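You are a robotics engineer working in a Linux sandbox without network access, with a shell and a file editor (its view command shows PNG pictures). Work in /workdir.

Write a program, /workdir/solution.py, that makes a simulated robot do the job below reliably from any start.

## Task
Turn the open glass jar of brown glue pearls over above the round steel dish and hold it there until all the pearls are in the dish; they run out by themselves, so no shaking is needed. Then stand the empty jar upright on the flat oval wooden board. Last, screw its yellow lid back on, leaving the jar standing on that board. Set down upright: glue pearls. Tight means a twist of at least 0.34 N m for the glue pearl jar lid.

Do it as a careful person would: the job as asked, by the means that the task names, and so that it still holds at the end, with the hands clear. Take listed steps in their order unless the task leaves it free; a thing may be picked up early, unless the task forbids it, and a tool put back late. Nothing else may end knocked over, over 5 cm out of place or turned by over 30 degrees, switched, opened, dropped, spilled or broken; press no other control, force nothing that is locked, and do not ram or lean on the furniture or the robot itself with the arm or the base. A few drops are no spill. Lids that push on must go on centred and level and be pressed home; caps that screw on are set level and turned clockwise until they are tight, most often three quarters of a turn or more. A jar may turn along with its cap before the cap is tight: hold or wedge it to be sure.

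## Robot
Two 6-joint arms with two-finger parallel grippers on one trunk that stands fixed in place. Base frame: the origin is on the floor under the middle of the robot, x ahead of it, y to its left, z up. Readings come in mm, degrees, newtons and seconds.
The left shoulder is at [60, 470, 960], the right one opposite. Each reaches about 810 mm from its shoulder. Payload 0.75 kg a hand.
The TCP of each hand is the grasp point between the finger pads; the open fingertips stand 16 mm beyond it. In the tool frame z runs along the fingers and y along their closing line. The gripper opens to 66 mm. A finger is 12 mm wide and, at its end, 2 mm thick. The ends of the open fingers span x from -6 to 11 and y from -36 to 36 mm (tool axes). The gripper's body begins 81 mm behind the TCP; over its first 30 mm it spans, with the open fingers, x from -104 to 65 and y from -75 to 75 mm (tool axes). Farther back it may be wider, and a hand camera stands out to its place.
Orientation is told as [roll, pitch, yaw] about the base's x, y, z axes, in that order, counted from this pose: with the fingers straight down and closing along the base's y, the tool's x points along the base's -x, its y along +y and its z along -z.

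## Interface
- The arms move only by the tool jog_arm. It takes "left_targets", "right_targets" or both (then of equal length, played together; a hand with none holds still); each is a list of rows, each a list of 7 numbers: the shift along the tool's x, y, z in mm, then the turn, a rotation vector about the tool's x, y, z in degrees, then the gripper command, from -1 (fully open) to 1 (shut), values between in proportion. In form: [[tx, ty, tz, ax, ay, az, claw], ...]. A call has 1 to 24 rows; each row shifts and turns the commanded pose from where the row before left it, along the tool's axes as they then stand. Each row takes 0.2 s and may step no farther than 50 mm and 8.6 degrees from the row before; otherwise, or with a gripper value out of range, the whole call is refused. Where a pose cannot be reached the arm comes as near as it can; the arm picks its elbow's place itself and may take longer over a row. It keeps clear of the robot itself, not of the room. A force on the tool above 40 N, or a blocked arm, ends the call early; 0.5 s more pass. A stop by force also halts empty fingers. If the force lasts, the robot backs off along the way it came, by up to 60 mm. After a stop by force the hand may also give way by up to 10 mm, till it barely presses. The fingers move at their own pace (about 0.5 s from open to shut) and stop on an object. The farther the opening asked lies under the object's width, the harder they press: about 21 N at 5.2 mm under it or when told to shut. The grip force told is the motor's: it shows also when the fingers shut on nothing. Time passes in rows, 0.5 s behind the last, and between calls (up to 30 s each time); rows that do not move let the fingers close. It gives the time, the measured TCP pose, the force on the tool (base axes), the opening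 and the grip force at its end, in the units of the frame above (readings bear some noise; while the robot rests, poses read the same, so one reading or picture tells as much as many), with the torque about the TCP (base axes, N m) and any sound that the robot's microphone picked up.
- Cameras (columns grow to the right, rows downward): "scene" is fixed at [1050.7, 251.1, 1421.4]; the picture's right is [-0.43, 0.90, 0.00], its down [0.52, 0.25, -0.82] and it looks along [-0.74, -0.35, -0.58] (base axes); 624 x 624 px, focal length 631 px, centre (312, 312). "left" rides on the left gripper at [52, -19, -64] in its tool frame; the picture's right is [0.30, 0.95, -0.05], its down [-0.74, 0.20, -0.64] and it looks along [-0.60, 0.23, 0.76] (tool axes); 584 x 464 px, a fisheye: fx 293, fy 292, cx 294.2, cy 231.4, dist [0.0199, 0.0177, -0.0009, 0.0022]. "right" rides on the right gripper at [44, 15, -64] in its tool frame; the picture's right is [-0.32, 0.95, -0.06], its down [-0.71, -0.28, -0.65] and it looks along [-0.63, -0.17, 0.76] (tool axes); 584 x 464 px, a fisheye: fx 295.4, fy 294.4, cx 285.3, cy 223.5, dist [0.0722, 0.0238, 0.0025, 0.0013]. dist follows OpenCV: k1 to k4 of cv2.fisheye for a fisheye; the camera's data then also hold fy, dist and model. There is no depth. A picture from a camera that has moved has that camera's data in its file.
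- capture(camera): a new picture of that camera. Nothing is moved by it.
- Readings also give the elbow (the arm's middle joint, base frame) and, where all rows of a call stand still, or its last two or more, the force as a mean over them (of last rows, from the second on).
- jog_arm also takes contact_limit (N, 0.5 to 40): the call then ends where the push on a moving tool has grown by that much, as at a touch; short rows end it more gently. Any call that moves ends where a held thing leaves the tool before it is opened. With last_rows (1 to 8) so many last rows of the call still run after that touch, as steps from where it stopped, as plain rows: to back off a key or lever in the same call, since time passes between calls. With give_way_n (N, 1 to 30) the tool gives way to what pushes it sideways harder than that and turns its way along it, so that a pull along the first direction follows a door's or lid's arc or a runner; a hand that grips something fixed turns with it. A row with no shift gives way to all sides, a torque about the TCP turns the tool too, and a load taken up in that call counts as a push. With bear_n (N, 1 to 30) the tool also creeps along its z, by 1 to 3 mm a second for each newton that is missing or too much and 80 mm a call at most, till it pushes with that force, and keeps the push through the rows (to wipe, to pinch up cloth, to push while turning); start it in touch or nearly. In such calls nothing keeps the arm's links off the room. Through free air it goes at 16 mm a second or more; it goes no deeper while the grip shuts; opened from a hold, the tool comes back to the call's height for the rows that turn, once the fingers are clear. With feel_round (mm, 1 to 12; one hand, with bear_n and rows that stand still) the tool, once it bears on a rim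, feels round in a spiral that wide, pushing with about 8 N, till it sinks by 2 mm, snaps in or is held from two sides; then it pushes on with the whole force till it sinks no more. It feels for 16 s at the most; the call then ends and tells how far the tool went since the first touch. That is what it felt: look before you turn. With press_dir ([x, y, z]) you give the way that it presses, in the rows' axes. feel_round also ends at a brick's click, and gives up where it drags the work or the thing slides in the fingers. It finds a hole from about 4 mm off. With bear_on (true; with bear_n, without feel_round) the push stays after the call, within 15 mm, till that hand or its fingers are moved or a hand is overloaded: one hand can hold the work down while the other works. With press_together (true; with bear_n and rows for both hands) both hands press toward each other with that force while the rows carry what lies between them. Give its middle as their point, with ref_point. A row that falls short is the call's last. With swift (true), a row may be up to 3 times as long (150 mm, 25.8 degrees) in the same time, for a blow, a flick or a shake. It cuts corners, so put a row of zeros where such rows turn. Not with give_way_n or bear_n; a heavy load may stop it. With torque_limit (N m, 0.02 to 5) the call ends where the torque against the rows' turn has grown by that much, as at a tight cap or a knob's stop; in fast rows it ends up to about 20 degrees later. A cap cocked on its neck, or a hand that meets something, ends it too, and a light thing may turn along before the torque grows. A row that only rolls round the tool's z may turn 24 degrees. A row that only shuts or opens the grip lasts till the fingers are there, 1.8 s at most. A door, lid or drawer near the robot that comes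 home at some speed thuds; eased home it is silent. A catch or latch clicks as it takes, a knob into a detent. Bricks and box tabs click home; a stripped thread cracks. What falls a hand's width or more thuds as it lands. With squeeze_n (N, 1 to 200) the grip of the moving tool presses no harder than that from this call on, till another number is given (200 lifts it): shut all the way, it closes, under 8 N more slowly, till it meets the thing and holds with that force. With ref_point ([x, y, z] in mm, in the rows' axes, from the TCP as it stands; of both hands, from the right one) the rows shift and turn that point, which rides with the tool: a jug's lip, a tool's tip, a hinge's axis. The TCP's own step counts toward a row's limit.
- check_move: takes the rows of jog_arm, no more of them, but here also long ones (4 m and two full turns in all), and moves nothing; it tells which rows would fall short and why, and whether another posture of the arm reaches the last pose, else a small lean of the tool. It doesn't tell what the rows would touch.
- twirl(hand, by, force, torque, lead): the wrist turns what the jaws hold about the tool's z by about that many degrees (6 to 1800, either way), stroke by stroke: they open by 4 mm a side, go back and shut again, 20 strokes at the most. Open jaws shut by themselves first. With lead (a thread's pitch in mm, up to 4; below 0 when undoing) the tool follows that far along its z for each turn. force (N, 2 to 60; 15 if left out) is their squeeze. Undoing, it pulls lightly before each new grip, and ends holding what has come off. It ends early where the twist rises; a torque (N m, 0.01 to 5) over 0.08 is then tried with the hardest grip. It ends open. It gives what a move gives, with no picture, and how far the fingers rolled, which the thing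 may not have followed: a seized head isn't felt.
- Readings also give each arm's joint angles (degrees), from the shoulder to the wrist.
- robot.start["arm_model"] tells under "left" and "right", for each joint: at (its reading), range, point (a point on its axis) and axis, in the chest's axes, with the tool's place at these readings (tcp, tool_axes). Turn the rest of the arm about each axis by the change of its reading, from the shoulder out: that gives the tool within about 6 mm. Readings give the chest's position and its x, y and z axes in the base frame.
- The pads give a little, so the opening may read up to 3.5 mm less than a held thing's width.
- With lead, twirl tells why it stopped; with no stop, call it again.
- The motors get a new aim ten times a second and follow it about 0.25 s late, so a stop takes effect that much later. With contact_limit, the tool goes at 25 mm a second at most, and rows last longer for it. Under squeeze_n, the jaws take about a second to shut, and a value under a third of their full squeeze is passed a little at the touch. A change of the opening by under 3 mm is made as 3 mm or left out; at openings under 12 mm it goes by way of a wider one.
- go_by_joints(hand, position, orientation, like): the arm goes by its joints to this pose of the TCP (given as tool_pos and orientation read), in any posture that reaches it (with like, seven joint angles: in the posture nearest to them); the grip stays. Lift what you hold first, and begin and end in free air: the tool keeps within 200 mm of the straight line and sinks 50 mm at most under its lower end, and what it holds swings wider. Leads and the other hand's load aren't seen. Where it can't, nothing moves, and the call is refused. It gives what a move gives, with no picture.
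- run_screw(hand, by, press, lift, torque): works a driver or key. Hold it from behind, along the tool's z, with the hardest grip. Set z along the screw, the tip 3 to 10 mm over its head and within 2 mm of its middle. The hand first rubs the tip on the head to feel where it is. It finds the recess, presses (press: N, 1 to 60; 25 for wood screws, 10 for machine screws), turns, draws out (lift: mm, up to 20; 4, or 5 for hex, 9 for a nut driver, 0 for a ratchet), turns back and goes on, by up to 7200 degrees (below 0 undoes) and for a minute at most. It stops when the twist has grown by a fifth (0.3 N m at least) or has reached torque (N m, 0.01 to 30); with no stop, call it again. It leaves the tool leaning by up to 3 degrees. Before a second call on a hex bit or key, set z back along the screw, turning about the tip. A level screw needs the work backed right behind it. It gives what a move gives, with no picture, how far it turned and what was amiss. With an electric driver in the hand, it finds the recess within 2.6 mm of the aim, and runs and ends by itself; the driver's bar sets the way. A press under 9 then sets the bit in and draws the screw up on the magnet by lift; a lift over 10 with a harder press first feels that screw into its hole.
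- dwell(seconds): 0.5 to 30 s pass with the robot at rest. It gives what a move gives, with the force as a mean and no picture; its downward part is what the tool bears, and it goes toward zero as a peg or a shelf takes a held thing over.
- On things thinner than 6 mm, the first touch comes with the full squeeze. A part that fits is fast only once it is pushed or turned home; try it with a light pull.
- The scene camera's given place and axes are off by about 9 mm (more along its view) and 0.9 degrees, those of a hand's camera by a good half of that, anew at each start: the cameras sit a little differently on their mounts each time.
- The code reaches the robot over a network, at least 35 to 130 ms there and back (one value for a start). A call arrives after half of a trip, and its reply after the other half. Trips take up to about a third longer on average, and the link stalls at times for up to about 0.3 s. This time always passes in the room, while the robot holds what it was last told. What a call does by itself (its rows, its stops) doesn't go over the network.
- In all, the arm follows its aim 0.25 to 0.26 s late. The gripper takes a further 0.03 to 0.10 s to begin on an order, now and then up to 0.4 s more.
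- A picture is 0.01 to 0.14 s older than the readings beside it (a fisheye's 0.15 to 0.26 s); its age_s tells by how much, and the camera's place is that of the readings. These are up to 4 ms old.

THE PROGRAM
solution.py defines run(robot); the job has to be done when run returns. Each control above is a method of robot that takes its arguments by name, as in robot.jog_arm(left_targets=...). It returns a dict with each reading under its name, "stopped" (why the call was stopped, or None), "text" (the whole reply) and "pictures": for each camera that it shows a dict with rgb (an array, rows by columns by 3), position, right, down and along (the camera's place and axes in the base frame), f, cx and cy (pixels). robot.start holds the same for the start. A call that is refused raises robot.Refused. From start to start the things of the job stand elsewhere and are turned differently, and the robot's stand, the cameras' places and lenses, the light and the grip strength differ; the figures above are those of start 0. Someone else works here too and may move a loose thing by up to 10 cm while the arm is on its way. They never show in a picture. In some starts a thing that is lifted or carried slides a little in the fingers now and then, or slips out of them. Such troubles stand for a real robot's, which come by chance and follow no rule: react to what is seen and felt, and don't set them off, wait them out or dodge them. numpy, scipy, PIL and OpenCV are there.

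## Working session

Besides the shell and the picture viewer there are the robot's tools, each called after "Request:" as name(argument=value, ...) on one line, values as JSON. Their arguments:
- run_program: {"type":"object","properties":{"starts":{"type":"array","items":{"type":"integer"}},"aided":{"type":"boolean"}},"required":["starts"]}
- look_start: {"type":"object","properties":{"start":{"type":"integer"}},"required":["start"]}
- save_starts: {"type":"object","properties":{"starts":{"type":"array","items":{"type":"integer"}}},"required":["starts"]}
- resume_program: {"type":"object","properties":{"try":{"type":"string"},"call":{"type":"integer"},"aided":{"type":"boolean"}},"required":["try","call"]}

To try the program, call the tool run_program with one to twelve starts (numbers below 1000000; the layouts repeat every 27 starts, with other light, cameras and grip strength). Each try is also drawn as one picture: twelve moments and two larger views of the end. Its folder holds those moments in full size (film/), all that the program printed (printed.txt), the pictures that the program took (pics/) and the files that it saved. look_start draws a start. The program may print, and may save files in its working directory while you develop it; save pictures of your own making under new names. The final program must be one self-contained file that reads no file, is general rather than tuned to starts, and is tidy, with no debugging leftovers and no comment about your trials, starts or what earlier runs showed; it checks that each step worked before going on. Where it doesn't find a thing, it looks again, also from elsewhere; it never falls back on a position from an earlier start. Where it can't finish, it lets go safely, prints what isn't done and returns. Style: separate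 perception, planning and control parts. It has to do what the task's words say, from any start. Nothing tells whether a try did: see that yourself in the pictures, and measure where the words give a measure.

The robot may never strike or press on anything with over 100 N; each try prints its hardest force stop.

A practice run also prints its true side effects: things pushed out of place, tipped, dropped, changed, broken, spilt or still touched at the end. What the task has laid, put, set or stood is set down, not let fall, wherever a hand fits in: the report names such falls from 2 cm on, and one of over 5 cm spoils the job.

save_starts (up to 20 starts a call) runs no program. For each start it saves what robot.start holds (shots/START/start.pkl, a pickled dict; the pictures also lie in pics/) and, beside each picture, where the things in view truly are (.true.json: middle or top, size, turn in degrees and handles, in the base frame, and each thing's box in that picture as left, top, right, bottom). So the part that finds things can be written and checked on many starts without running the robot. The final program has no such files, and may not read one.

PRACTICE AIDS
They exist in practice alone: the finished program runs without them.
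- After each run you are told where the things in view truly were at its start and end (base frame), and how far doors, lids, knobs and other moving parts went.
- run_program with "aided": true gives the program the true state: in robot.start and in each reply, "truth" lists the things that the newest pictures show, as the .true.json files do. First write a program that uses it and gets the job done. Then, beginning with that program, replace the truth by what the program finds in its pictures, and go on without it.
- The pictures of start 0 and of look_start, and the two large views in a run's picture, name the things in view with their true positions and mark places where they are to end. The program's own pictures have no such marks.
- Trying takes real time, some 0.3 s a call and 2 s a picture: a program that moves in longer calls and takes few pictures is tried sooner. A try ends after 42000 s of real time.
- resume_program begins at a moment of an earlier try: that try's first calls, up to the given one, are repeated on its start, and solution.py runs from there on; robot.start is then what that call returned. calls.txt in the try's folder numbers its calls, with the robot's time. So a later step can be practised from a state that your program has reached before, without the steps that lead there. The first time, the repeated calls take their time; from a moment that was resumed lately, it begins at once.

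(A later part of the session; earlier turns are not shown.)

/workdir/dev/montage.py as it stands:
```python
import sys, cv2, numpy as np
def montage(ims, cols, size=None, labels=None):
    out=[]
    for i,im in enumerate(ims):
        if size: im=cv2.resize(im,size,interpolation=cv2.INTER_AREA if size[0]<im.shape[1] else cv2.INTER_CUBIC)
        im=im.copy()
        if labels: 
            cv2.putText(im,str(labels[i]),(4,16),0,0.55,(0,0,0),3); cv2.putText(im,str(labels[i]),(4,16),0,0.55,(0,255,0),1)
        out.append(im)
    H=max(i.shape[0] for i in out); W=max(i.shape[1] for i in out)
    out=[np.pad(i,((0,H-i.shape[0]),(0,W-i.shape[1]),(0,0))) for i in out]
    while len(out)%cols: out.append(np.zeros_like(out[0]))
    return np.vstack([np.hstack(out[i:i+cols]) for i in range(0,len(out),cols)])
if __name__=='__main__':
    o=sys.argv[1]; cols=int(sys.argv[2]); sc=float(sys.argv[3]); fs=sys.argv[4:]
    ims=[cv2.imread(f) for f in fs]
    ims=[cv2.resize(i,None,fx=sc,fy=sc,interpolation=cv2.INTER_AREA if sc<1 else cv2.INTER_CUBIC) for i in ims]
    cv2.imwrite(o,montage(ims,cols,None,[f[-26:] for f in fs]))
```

```bash
cd /workdir; python3 - <<'E'
import json, cv2, numpy as np, pickle, sys
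sys.path.insert(0,'dev')
from montage import montage
ims=[];lids=[]
for i in range(30):
    t=json.load(open(f'/workdir/shots/{i}/pics/000_scene.true.json'))
    s=pickle.load(open(f'shots/{i}/start.pkl','rb'))
    if i>16: print(i, [ (o['name'][-4:], [int(v) for v in o['centre']], 'box' in o) for o in t['things']], s['pictures']['scene']['position'], s['pictures']['scene']['f'])
    im=cv2.imread(f'shots/{i}/pics/000_scene.png')
    im=np.pad(im,((80,80),(80,80),(0,0)))
    for o in t['things']:
        if o['name']=='glue pearl jar':
            b=o['box']; cx=(b[0]+b[2])//2+80; cy=(b[1]+b[3])//2+80
            ims.append(cv2.resize(im[cy-56:cy+56,cx-45:cx+45],None,fx=4,fy=4,interpolation=cv2.INTER_CUBIC))
cv2.imwrite('tmp/m.jpg',montage([ims[i] for i in (0,1,4,6,7,10,11,12)],4))
for i in range(10):
    s=pickle.load(open(f'shots/{i}/start.pkl','rb'))
    print(i,s['left_tool_pos'],s['left_orientation'],s['right_tool_pos'],s['right_orientation'],s['chest position'],s['chest axes'][0],s['left_opening'],[(c[0],p['rgb'].shape[:2],p['f']) for c,p in s['pictures'].items()])
E
```

```text
17 [(' jar', [405, -7, 840], True), ('dish', [382, -143, 809], True), ('aque', [309, 127, 802], True), (' lid', [414, 222, 799], True), ('tick', [509, -6, 801], True), ('tick', [558, 343, 809], False)] [ 702.5  455.  1901.4] 857.2
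18 [(' jar', [426, -84, 841], True), ('dish', [530, -266, 810], True), ('aque', [378, 85, 803], True), (' lid', [426, 228, 799], True), ('tick', [540, -129, 802], True), ('tick', [531, 215, 809], True)] [ 401.7 -555.4 1619.4] 667.1
19 [(' jar', [355, -163, 843], True), ('dish', [531, -179, 812], True), ('aque', [440, 81, 805], True), (' lid', [496, 216, 801], True), ('tick', [571, 29, 804], True)] [ 793.9   -4.2 1638.9] 713.5
20 [(' jar', [415, -340, 852], True), ('dish', [550, -351, 821], True), ('aque', [403, 29, 814], True), ('tick', [587, -200, 813], True)] [ 862.3 -364.6 1720.7] 665.3
21 [(' jar', [462, 72, 851], True), ('dish', [527, 208, 820], True), ('aque', [563, -93, 813], True), ('tick', [373, 85, 812], True), ('tick', [389, -223, 820], True), (' lid', [555, -289, 810], True)] [ 920.5 -450.5 1514.3] 694.0
22 [(' jar', [334, 22, 857], True), ('dish', [337, -140, 826], True), ('aque', [383, 177, 819], True), (' lid', [424, 293, 815], True), ('tick', [582, 131, 818], True)] [ 761.3 -386.1 1484.8] 645.0
23 [(' jar', [539, -76, 850], True), ('dish', [560, -238, 819], True), ('aque', [493, 83, 812], True), (' lid', [441, 229, 809], True)] [ 644.2  507.6 1566.1] 628.6
24 [(' jar', [352, -158, 842], True), ('dish', [596, -208, 811], True), ('aque', [494, 28, 804], True), (' lid', [471, 182, 800], True)] [ 425.5 -574.3 1579.7] 807.9
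25 [(' jar', [452, -60, 848], True), ('dish', [521, -241, 817], True), ('aque', [402, 130, 810], True), (' lid', [463, 240, 807], True), ('tick', [577, -9, 809], True)] [ 586.4  489.9 1557.3] 655.1
26 [(' jar', [272, -76, 849], True), ('dish', [521, -302, 818], True), ('aque', [348, 67, 811], True), (' lid', [460, 181, 807], True), ('tick', [565, -41, 810], True), ('tick', [583, 180, 817], True)] [ 984.  -208.3 1455. ] 643.4
27 [(' jar', [410, -47, 853], True), ('dish', [639, -199, 822], True), ('aque', [561, 28, 815], True), (' lid', [525, 217, 811], True)] [ 949.5 -252.8 1559.7] 709.4
28 [(' jar', [336, -169, 847], True), ('dish', [458, -232, 816], True), ('aque', [453, 75, 809], True), (' lid', [418, 257, 805], True), ('tick', [566, -13, 808], True)] [ 390.8 -461.6 1671.5] 654.1
29 [(' jar', [436, -104, 842], True), ('dish', [477, -255, 811], True), ('aque', [347, 20, 804], True), (' lid', [459, 175, 800], True), ('tick', [520, -55, 803], True), ('tick', [579, 200, 810], True)] [ 930.3 -121.3 1487.8] 679.4
0 [276.9, 88.9, 1084.3] [0.7, 0.4, 0.0] [275.1, -92.4, 1110.0] [-0.7, 0.4, 0.0] [0.1, -0.1, 959.9] [1.0, -0.0005, 0.0] 66.0 [('s', (624, 624), 631.3), ('r', (464, 584), 295.4), ('l', (464, 584), 293.0)]
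1 [278.4, 83.3, 1078.2] [0.6, 0.4, 0.0] [264.4, -120.3, 1123.6] [-0.7, 0.3, 0.0] [0.1, -0.0, 960.1] [1.0, 0.0, 0.0] 66.1 [('s', (624, 624), 753.3), ('r', (464, 584), 318.0), ('l', (464, 584), 285.3)]
2 [283.9, 60.1, 1073.1] [0.7, 0.3, 0.0] [344.2, -238.0, 1073.9] [-0.6, 0.5, 0.0] [0.1, 0.2, 959.9] [1.0, 0.0, 0.0] 65.9 [('s', (624, 624), 681.6), ('r', (464, 584), 308.9), ('l', (464, 584), 306.7)]
3 [269.2, 108.2, 1072.6] [0.6, 0.3, -0.1] [313.9, -163.9, 1071.7] [-0.6, 0.5, 0.1] [-0.0, -0.1, 960.0] [1.0, 0.0, 0.0] 66.1 [('s', (624, 624), 698.0), ('r', (464, 584), 313.1), ('l', (464, 584), 282.1)]
4 [279.0, 80.0, 1076.7] [0.6, 0.3, -0.1] [312.4, -167.9, 1099.7] [-0.6, 0.5, 0.0] [0.0, 0.1, 960.1] [1.0, 0.0, 0.0] 65.9 [('s', (624, 624), 857.2), ('r', (464, 584), 281.4), ('l', (464, 584), 286.8)]
5 [262.6, 124.6, 1070.8] [0.6, 0.3, 0.0] [263.0, -123.1, 1122.6] [-0.5, 0.4, 0.0] [-0.1, -0.0, 960.3] [1.0, 0.0003, 0.0] 66.0 [('s', (624, 624), 628.4), ('r', (464, 584), 296.5), ('l', (464, 584), 306.4)]
6 [261.1, 128.3, 1083.7] [0.7, 0.3, 0.0] [314.4, -163.8, 1084.0] [-0.5, 0.4, 0.0] [-0.1, -0.0, 959.8] [1.0, 0.0, 0.0] 66.0 [('s', (624, 624), 669.6), ('r', (464, 584), 279.5), ('l', (464, 584), 314.6)]
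7 [265.9, 117.0, 1071.8] [0.6, 0.5, 0.0] [276.9, -86.7, 1070.7] [-0.8, 0.4, 0.0] [-0.2, -0.0, 960.1] [1.0, -0.0004, 0.0] 66.1 [('s', (624, 624), 597.9), ('r', (464, 584), 308.5), ('l', (464, 584), 298.8)]
8 [265.8, 116.6, 1081.0] [0.5, 0.3, 0.0] [306.0, -178.8, 1081.0] [-0.5, 0.4, 0.0] [-0.1, 0.1, 960.1] [1.0, -0.0004, 0.0] 66.1 [('s', (624, 624), 624.4), ('r', (464, 584), 273.1), ('l', (464, 584), 287.0)]
9 [344.8, 238.2, 1090.8] [0.4, 0.4, 0.0] [287.5, -40.2, 1088.2] [-0.9, 0.4, 0.1] [-0.1, 0.1, 959.9] [1.0, 0.0, 0.0] 66.0 [('s', (624, 624), 857.2), ('r', (464, 584), 292.5), ('l', (464, 584), 279.7)]
```

View /workdir/tmp/m.jpg

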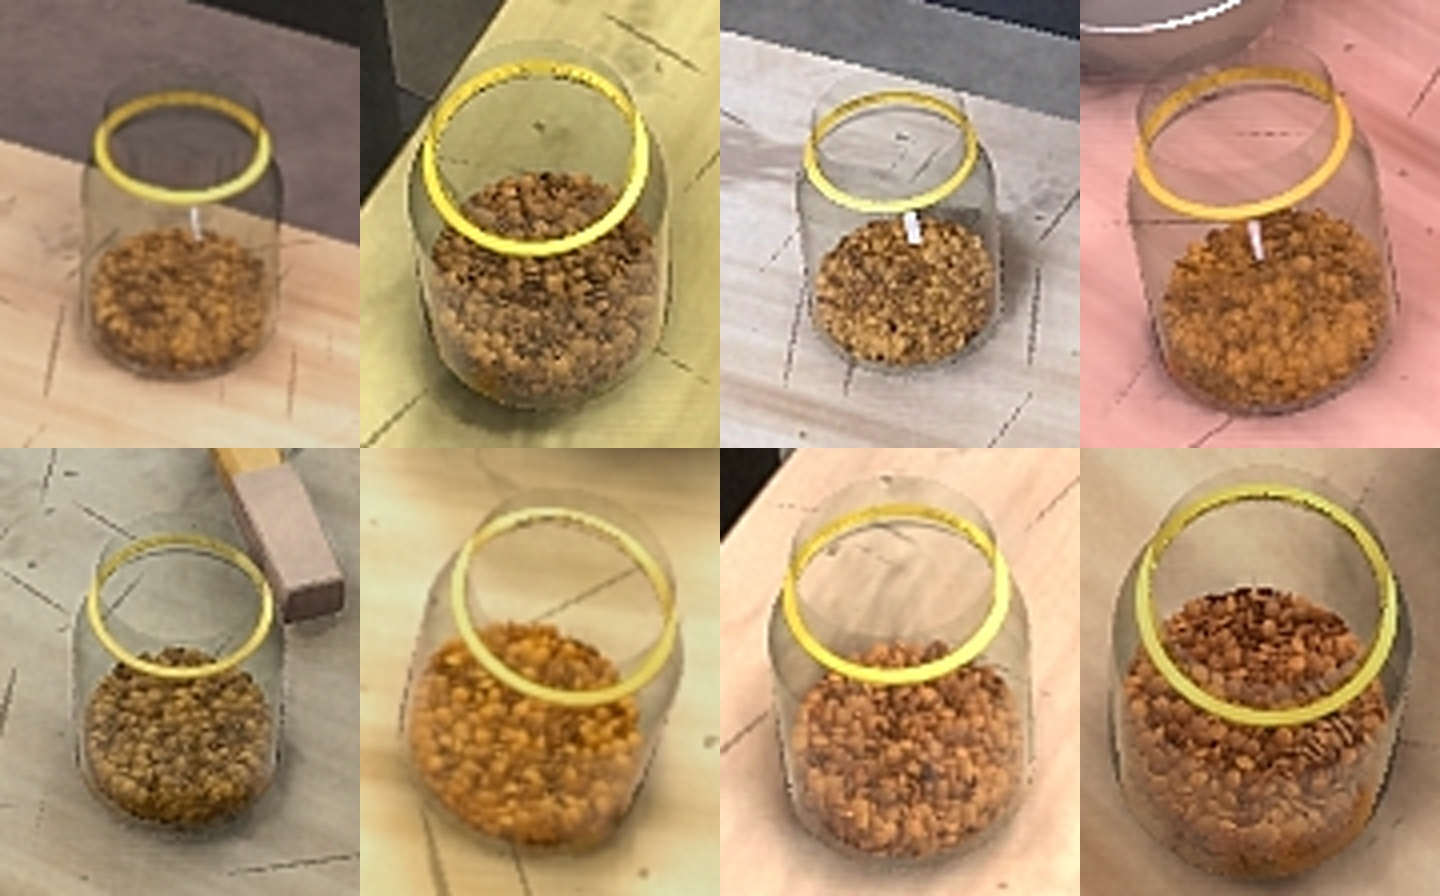

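```bash
cd /workdir; python3 dev/montage.py tmp/m.jpg 4 0.7 $(for i in 1 2 3 4 5 6 7 8; do echo shots/$i/pics/000_left.png shots/$i/pics/000_right.png; done)
python3 - <<'E'
import json, cv2, numpy as np, pickle, sys
from scipy.spatial.transform import Rotation as Ro
np.set_printoptions(precision=2,suppress=True,linewidth=200)
R0=np.diag([-1.,1,-1])
tilts=set()
for i in range(40):
    s=pickle.load(open(f'/workdir/shots/{i}/start.pkl','rb'))
    for c in('scene','left','right'):
        for o in json.load(open(f'/workdir/shots/{i}/pics/000_{c}.true.json'))['things']: tilts.add((o['name'],o['tilt'],tuple(o['size'])))
    if i<12:
      for h in('left','right'):
        R=Ro.from_euler('xyz',s[h+'_orientation'],degrees=True).as_matrix()@R0
        p=s['pictures'][h]
        print(i,h,R.T@(p['position']-s[h+'_tool_pos']),R.T@p['right'],R.T@p['along'],p['f'],p['dist'])
print(tilts)
E
```

```text
0 left [ 52.36 -19.8  -65.38] [ 0.3   0.95 -0.05] [-0.6   0.23  0.76] 293.0 [ 0.02  0.02 -0.    0.  ]
0 right [ 44.55  15.01 -64.38] [-0.32  0.95 -0.06] [-0.63 -0.17  0.76] 295.4 [0.07 0.02 0.   0.  ]
1 left [ 51.97 -11.49 -67.96] [0.22 0.98 0.03] [-0.59  0.11  0.8 ] 285.3 [0.02 0.01 0.   0.  ]
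1 right [ 48.86   9.56 -68.67] [-0.23  0.97 -0.07] [-0.6  -0.09  0.8 ] 318.0 [-0.01  0.01  0.    0.  ]
2 left [ 50.85 -13.78 -67.21] [ 0.25  0.97 -0.  ] [-0.56  0.15  0.81] 306.7 [0.04 0.01 0.   0.  ]
2 right [ 53.9   12.68 -68.37] [-0.25  0.97 -0.02] [-0.54 -0.13  0.83] 308.9 [0.05 0.02 0.01 0.  ]
3 left [ 51.31 -20.09 -66.95] [ 0.34  0.94 -0.01] [-0.54  0.2   0.82] 282.1 [0.04 0.01 0.   0.  ]
3 right [ 50.39   8.96 -69.56] [-0.24  0.97 -0.04] [-0.65 -0.13  0.75] 313.1 [0.01 0.01 0.   0.  ]
4 left [ 55.24 -11.57 -69.14] [0.3  0.95 0.08] [-0.54  0.1   0.83] 286.8 [ 0.02  0.   -0.    0.  ]
4 right [ 54.08  19.9  -66.54] [-0.17  0.98  0.02] [-0.54 -0.11  0.83] 281.4 [0.03 0.02 0.   0.  ]
5 left [ 50.45 -12.9  -67.18] [0.32 0.95 0.04] [-0.55  0.15  0.82] 306.4 [0.06 0.01 0.   0.  ]
5 right [ 51.49  10.19 -69.93] [-0.21  0.98  0.06] [-0.59 -0.18  0.79] 296.5 [0.05 0.02 0.   0.  ]
6 left [ 47.15 -16.37 -67.76] [0.34 0.94 0.02] [-0.6   0.2   0.78] 314.6 [ 0.02  0.01 -0.    0.  ]
6 right [ 54.97  19.31 -67.79] [-0.23  0.97  0.08] [-0.53 -0.2   0.83] 279.5 [0.05 0.01 0.   0.  ]
7 left [ 42.77 -17.62 -65.12] [ 0.22  0.97 -0.02] [-0.61  0.15  0.78] 298.8 [ 0.02  0.02 -0.    0.  ]
7 right [ 55.38  16.15 -68.25] [-0.28  0.96 -0.07] [-0.65 -0.14  0.75] 308.5 [0.03 0.03 0.   0.  ]
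8 left [ 49.05  -7.72 -66.91] [ 0.24  0.97 -0.02] [-0.6   0.17  0.78] 287.0 [ 0.01  0.01 -0.    0.  ]
8 right [ 47.55   8.34 -64.54] [-0.24  0.97  0.05] [-0.63 -0.19  0.75] 273.1 [0.05 0.02 0.   0.  ]
9 left [ 49.47  -9.83 -67.03] [0.33 0.94 0.02] [-0.56  0.18  0.81] 279.7 [0.03 0.04 0.   0.  ]
9 right [ 50.14  11.44 -66.64] [-0.16  0.99  0.  ] [-0.52 -0.09  0.85] 292.5 [0.03 0.01 0.   0.  ]
10 left [ 50.41 -11.17 -69.88] [0.27 0.96 0.01] [-0.6   0.16  0.78] 310.7 [0.03 0.02 0.   0.  ]
10 right [ 50.26  12.67 -69.57] [-0.21  0.98  0.05] [-0.6  -0.17  0.78] 313.7 [0.04 0.   0.   0.  ]
11 left [ 47.23  -6.2  -65.42] [0.31 0.95 0.05] [-0.64  0.17  0.75] 275.7 [0.03 0.03 0.   0.  ]
11 right [ 50.65  20.13 -65.13] [-0.27  0.96 -0.04] [-0.64 -0.15  0.75] 288.5 [0.06 0.02 0.   0.  ]
{('turner wax stick', 0, (100.0, 24.0, 20.0)), ('oval beech plaque', 0, (150.0, 100.0, 22.0)), ('glue pearl jar lid', 0, (61.0, 61.0, 15.0)), ('crepe rubber cleaning stick', 0, (180.0, 36.0, 35.0)), ('screw dish', 0, (110.0, 107.0, 36.0)), ('glue pearl jar', 0, (72.0, 72.0, 98.0))}
```

View /workdir/tmp/m.jpg

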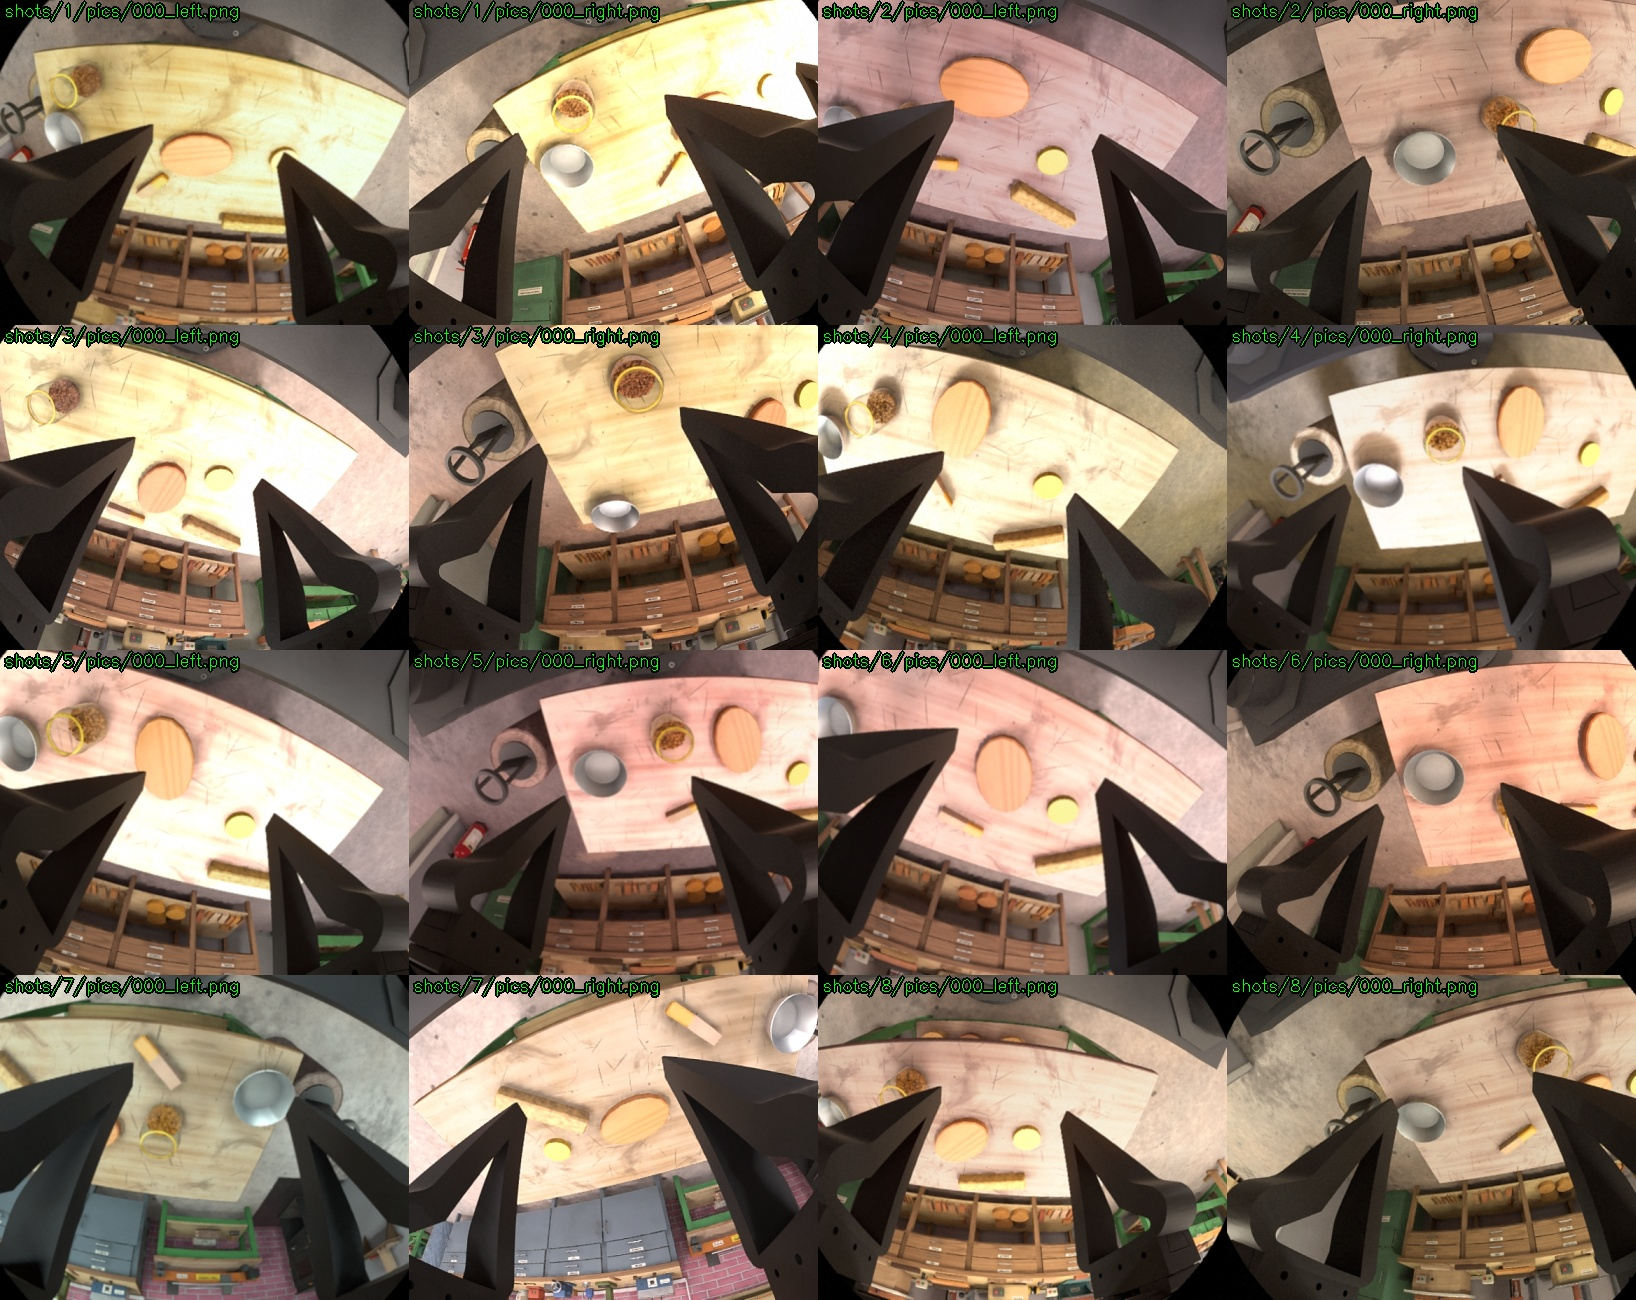

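```bash
cd /workdir; cat > dev/geo.py <<'E'
import json, cv2, numpy as np, pickle, sys
from scipy.spatial.transform import Rotation as Ro
np.set_printoptions(precision=2,suppress=True,linewidth=200)
R0=np.diag([-1.,1,-1])
def toolR(o): return Ro.from_euler('xyz',o,degrees=True).as_matrix()@R0
def camR(p):
    M=np.array([p['right'],p['down'],p['along']],float).T
    u,_,v=np.linalg.svd(M); return u@v
def proj_c(p,X):
    X=np.asarray(X,float)
    if p.get('model')=='fisheye':
        r=np.hypot(X[...,0],X[...,1])+1e-12; th=np.arctan2(r,X[...,2]); k=p['dist']; t2=th*th
        d=th*(1+t2*(k[0]+t2*(k[1]+t2*(k[2]+t2*k[3]))))/r
    else: d=1/X[...,2]
    return np.stack([p['f']*X[...,0]*d+p['cx'],p.get('fy',p['f'])*X[...,1]*d+p['cy']],-1)
def proj(p,X,R=None,t=None):
    R=camR(p) if R is None else R; t=np.array(p['position']) if t is None else t
    return proj_c(p,(np.asarray(X)-t)@R)
def circle(c,a,b=None,yaw=0,n=72):
    b=b or a; t=np.linspace(0,2*np.pi,n,endpoint=False); y=np.radians(yaw)
    x=a*np.cos(t); v=b*np.sin(t)
    return np.c_[c[0]+x*np.cos(y)-v*np.sin(y),c[1]+x*np.sin(y)+v*np.cos(y),np.full(n,c[2])]
def draw(im,uv,col=(0,0,255),closed=True,sc=1):
    cv2.polylines(im,[np.round(((uv+.5)*sc-.5)*16).astype(np.int32)],closed,col,1,cv2.LINE_AA,4)
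def load(i):
    s=pickle.load(open(f'/workdir/shots/{i}/start.pkl','rb'))
    T={c:json.load(open(f'/workdir/shots/{i}/pics/000_{c}.true.json'))['things'] for c in('scene','left','right')}
    return s,T
def short(n): return {'glue pearl jar':'jar','screw dish':'dish','oval beech plaque':'board','glue pearl jar lid':'lid','turner wax stick':'wax'}.get(n,'crepe')
def allthings(T): return {short(o['name']):o for c in T for o in T[c]}
E
cat > dev/t1.py <<'E'
from geo import *
from scipy.optimize import least_squares
import itertools
def boxof(p,o,R=None,t=None):
    c=np.array(list(itertools.product([-.5,.5],repeat=3)))*o['size']
    X=Ro.from_euler('z',o['yaw'],degrees=True).apply(c)+o['centre']
    uv=proj(p,X,R,t); return np.r_[uv.min(0),uv.max(0)]
from montage import montage
ims=[]
for i in (2,6,7):
    s,T=load(i)
    for c in('scene','left','right'):
        p=s['pictures'][c]; im=p['rgb'][...,::-1].copy()
        for n,o in allthings(T).items():
            C=np.array(o['centre']); C[2]=o['foot_top_z'][1]
            if n=='jar': draw(im,proj(p,circle(C-[0,0,14],30)))
            if n in('dish','board','lid'): draw(im,proj(p,circle(C,o['size'][0]/2,o['size'][1]/2,o['yaw'])))
        for o in T[c]:
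            if 'box' in o: cv2.rectangle(im,o['box'][:2],o['box'][2:],(255,0,0))
        ims.append(im[-464:])
cv2.imwrite('../tmp/m.jpg',montage(ims,3))
E
cd dev; python3 t1.py
```

```text
(no output)
```

View /workdir/tmp/m.jpg

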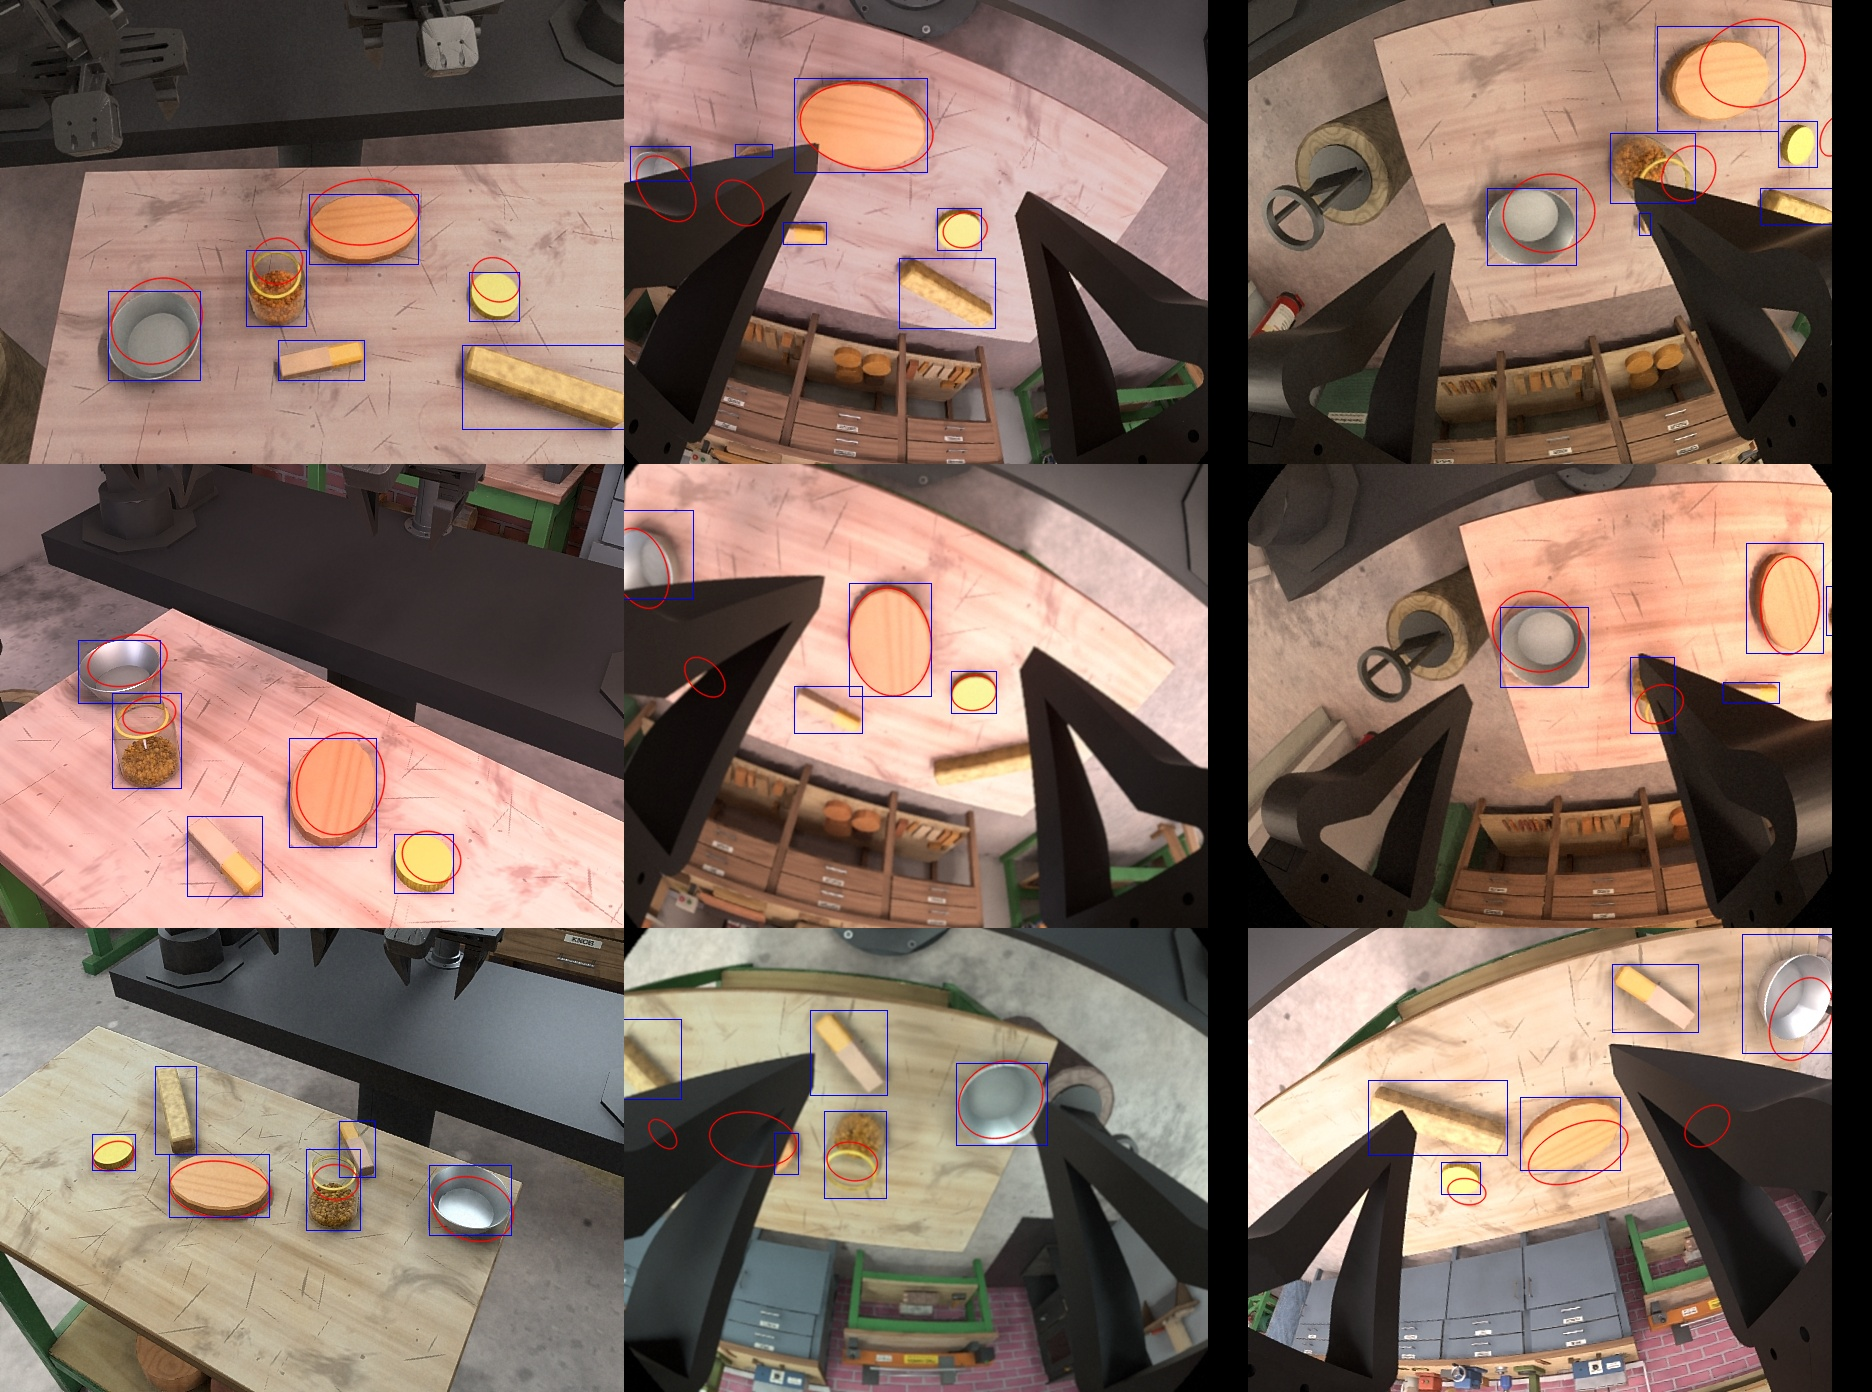

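```bash
cd /workdir/dev; cat > t2.py <<'E'
from geo import *
from montage import montage
ims=[]
for i,h in ((7,'right'),(8,'left')):
    s,T=load(i); p=s['pictures'][h]
    im=(255*(p['rgb'][...,::-1]/255.)**0.5).astype(np.uint8); sc=1.6
    im=cv2.resize(im,None,fx=sc,fy=sc,interpolation=cv2.INTER_CUBIC)
    R=toolR(s[h+'_orientation']); t=np.array(s[h+'_tool_pos'])
    for y in(-33,33):
        P=np.array([[6,y,-50],[6,y,16],[-6,y,16],[-6,y,-50]],float)
        P=np.vstack([np.linspace(P[k],P[k+1],10) for k in range(3)])
        draw(im,proj(p,P@R.T+t),closed=False,sc=sc)
    ims.append(im)
cv2.imwrite('../tmp/m.jpg',montage(ims,2))
ims=[]
for i,b in ((1,(120,20,400,240)),(11,(170,40,450,280)),(5,(250,90,530,330)),(16,(0,0,624,624))):
    s,T=load(i); im=(255*(s['pictures']['scene']['rgb'][b[1]:b[3],b[0]:b[2],::-1]/255.)**0.5).astype(np.uint8)
    ims.append(cv2.resize(im,None,fx=560/im.shape[1],fy=560/im.shape[1],interpolation=cv2.INTER_CUBIC)[-500:])
cv2.imwrite('../tmp/m2.jpg',montage(ims,2))
E
python3 t2.py
```

```text
(no output)
```

View /workdir/tmp/m.jpg

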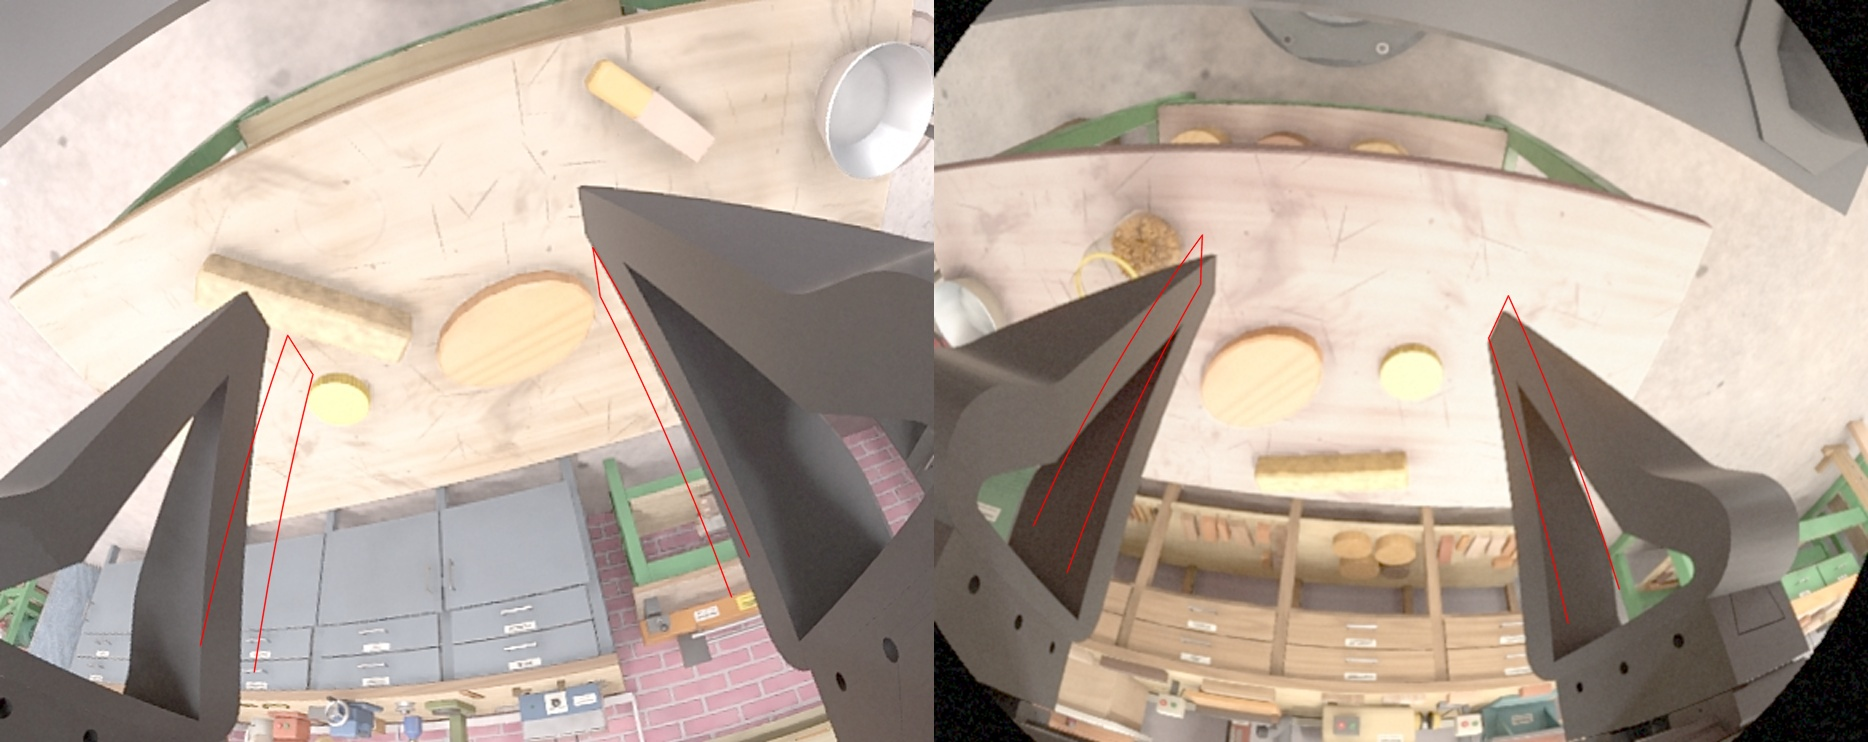

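View /workdir/tmp/m2.jpg

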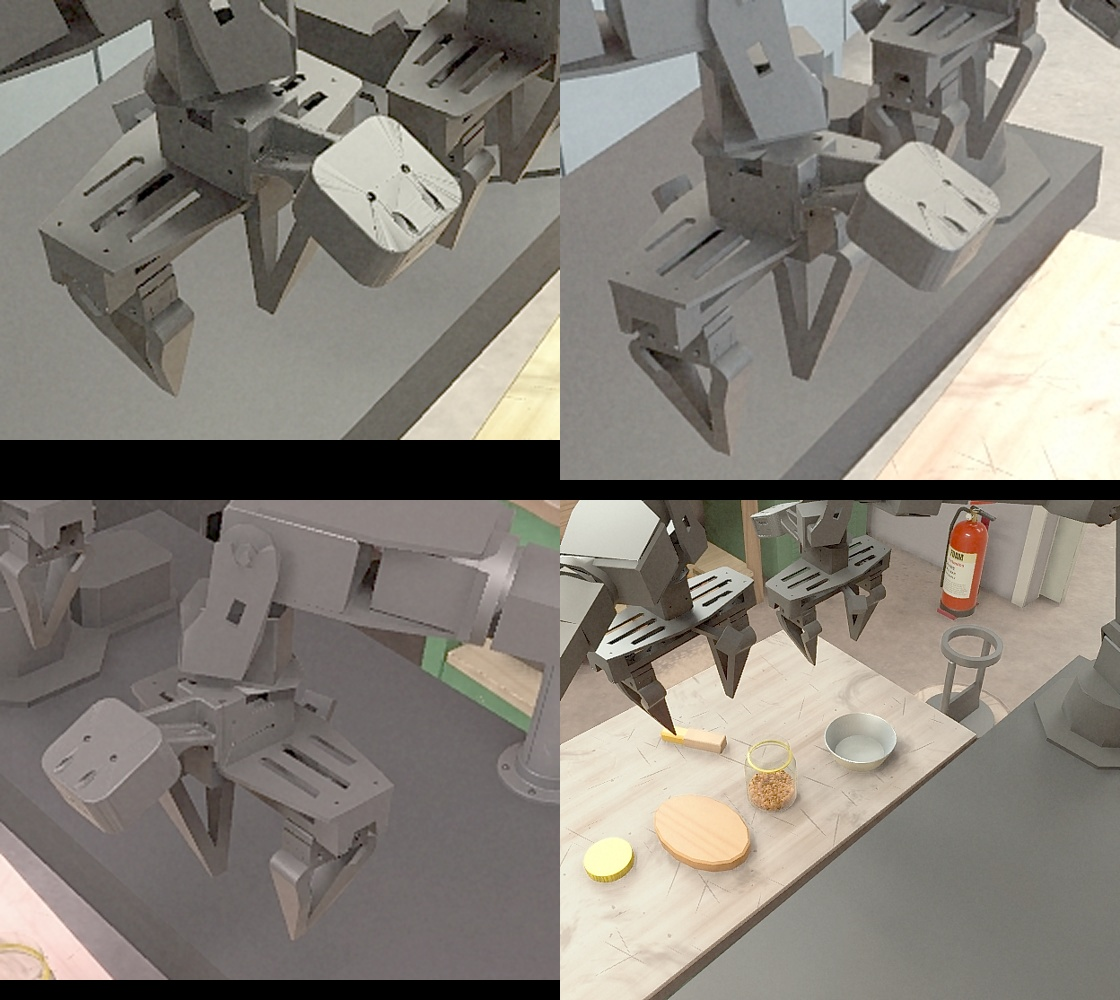

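```bash
cd /workdir; cat > dev/rec.py <<'E'

# ---- development recorder ----
import pickle as _pk, time as _tm
class _Rec:
    def __init__(s, robot):
        s.r=robot; s.start=robot.start; s.Refused=robot.Refused; s.log=[('start',{},robot.start)]
    def __getattr__(s, n):
        f=getattr(s.r,n)
        def g(**k):
            try: o=f(**k)
            except s.r.Refused as e:
                print('REFUSED',n,e); raise
            s.log.append((n,k,o)); return o
        return g
_run=run
def run(robot):
    r=_Rec(robot)
    try: _run(r)
    finally: _pk.dump(r.log,open('log.pkl','wb'))
E
cat > solution.py <<'E'
import numpy as np, time, os
def run(robot):
    print(os.getcwd())
    print(robot.start.get('truth'))
    def show(r,h='right'):
        print(r['t'],r[h+'_tool_pos'],r[h+'_orientation'],r[h+'_force'],r[h+'_torque'],r[h+'_opening'],r[h+'_grasp_force'],r['stopped'],list(r.get('pictures',{})))
    t=time.time()
    r=robot.jog_arm(right_targets=[[0,0,0,0,0,0,-1]]); show(r); print(r['text']); print(list(r), time.time()-t)
    for i in range(3):
        r=robot.jog_arm(right_targets=[[0,0,0,0,0,0,-1]]); show(r)
    r=robot.jog_arm(right_targets=[[-25,-10,15,0,0,0,-1]]*4,left_targets=[[-25,10,15,0,0,0,-1]]*4); show(r)
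    r=robot.dwell(seconds=1); show(r)
    for c in (-1,-0.3,0.4,1,-1):
        r=robot.jog_arm(right_targets=[[0,0,0,0,0,0,c]]*2,left_targets=[[0,0,0,0,0,0,c]]*2); show(r)
        r=robot.capture(camera='right'); show(r)
        r=robot.capture(camera='left')
    print(r['text'], list(r))
    for ax in range(3):
        print('axis',ax)
        for d in (1,1,1,1,1,1,-1,-1,-1,-1,-1,-1):
            row=[0,0,0,0,0,0,-1]; row[ax]=d*1.5
            r=robot.jog_arm(right_targets=[row]); show(r)
    r=robot.check_move(right_targets=[[0,0,0,0,-90,0,-1],[0,0,500,0,0,0,-1]]); print(r)
    r=robot.go_by_joints(hand='right',position=[400,-150,1000],orientation=[0,-60,45]); show(r); print(r['text'])
    r=robot.capture(camera='right'); show(r)
    r=robot.capture(camera='scene'); show(r)
E
cat dev/rec.py >> solution.py
```

```text
(no output)
```

Request:
run_program(starts=[0], aided=true)

```text
start 0: the program crashed; ended at 8 s after 8 calls; force stops 0; side effects: none; picture: runs/003_start0/film.png
truly, at the start (base frame, mm): glue pearl jar middle [410.0, -47.0, 853.0], turned -23.0 degrees; screw dish middle [639.0, -199.0, 822.0], turned 100.0 degrees; oval beech plaque middle [561.0, 28.0, 815.0], turned 80.0 degrees; glue pearl jar lid middle [525.0, 217.0, 811.0], turned -51.0 degrees
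truly, at the end (base frame, mm): glue pearl jar middle [410.0, -47.0, 853.0], turned -23.0 degrees; screw dish middle [639.0, -199.0, 822.0], turned 100.0 degrees; oval beech plaque middle [561.0, 28.0, 815.0], turned 80.0 degrees; glue pearl jar lid middle [525.0, 217.0, 811.0], turned -51.0 degrees; crepe rubber cleaning stick middle [682.0, 299.0, 821.0], turned 101.0 degrees; turner wax stick middle [703.0, -41.0, 814.0], turned 80.0 degrees
tation: [0.9, 0.5, 0.0]
left_force: [-1.1, 1.8, -0.9]
left_mean force: [-2.83, 4.8, -4.29]
left_torque: [0.32, 0.12, 0.01]
left_opening: 66.0
left_grasp_force: 0.0
left_joint angles: [60.4, 17.3, 0.0, 62.0, 0.0, 101.7, 60.3]
left_elbow: [131.9, 342.9, 1228.9]
right_tool_pos: [275.2, -92.6, 1110.0]
right_orientation: [-0.8, 0.3, 0.0]
right_force: [-5.3, -10.5, -9.0]
right_mean force: [-4.86, -9.24, -8.27]
right_torque: [0.37, -0.15, 0.02]
right_opening: 66.0
right_grasp_force: 0.0
right_joint angles: [60.3, 17.9, 0.0, 56.1, -0.1, 106.9, 60.3]
right_elbow: [133.8, -341.0, 1227.0]
right joints allow a turn about the tool's z of: [110.0, -230.0]
chest position: [0.1, -0.1, 959.9]
chest axes: [[1.0, 0.0, 0.0], [0.0, 1.0, 0.0], [0.0, 0.0, 1.0]]
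['stopped', 'text', 't', 'left_tool_pos', 'left_orientation', 'left_force', 'left_mean force', 'left_torque', 'left_opening', 'left_grasp_force', 'left_joint angles', 'left_elbow', 'right_tool_pos', 'right_orientation', 'right_force', 'right_mean force', 'right_torque', 'right_opening', 'right_grasp_force', 'right_joint angles', 'right_elbow', "right joints allow a turn about the tool's z of", 'chest position', 'chest axes', 'truth', 'pictures'] 0.8361966609954834
1.7 [275.2, -92.6, 1110.0] [-0.8, 0.3, 0.0] [-5.2, -10.4, -9.4] [0.34, -0.14, 0.01] 66.0 0.0 None []
2.5 [275.2, -92.6, 1110.0] [-0.8, 0.3, 0.0] [-5.9, -11.0, -8.6] [0.41, -0.14, 0.03] 66.0 0.1 None []
3.4 [275.2, -92.6, 1110.0] [-0.8, 0.3, 0.0] [-6.1, -11.0, -9.6] [0.35, -0.11, 0.03] 66.0 0.1 None []
5.0 [373.5, -134.9, 1058.2] [-0.2, 0.0, -0.1] [3.2, 4.0, 7.8] [-0.3, 0.3, -0.04] 66.0 0.1 None []
6.6 [374.4, -135.2, 1057.5] [-0.3, 0.0, -0.1] [0.5, 1.9, 6.0] [-0.25, 0.24, -0.01] 66.0 0.0 None []
7.7 [374.4, -135.2, 1057.5] [-0.3, 0.0, -0.1] [0.1, 1.3, 5.4] [-0.27, 0.23, -0.06] 66.0 0.0 None []
Traceback (most recent call last):
  File "solution.py", line 44, in run
    try: _run(r)
         ~~~~^^^
  File "solution.py", line 15, in run
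    r=robot.capture(camera='right'); show(r)
                                     ~~~~^^^
  File "solution.py", line 6, in show
    print(r['t'],r[h+'_tool_pos'],r[h+'_orientation'],r[h+'_force'],r[h+'_torque'],r[h+'_opening'],r[h+'_grasp_force'],r['stopped'],list(r.get('pictures',{})))
          ~^^^^^
KeyError: 't'
```

```bash
cd /workdir; sed -i "s/r=robot.capture(camera='right'); show(r)/r=robot.capture(camera='right')/; s/r=robot.capture(camera='scene'); show(r)/r=robot.capture(camera='scene')/; s/; print(r\['text'\]); print(list(r), time.time()-t)//" solution.py; ls runs/003_start0 runs/003_start0/*/; cat runs/003_start0/calls.txt | cut -c1-200
```

```text
runs/003_start0:
calls.txt
film
film.png
log.pkl
pics
printed.txt
solution.py

runs/003_start0/film/:
00_0s.png
01_0s.png
02_0s.png
03_7s.png
04_7s.png
05_7s.png
06_7s.png
07_7s.png
08_7s.png
09_8s.png
10_8s.png
11_8s.png

runs/003_start0/pics/:
000_left.json
000_left.png
000_right.json
000_right.png
000_scene.json
000_scene.png
009_right.json
009_right.png
1 0.8 s jog_arm
2 1.7 s jog_arm
3 2.5 s jog_arm
4 3.4 s jog_arm
5 5.0 s jog_arm
6 6.6 s dwell
7 7.7 s jog_arm
8 7.8 s capture
```

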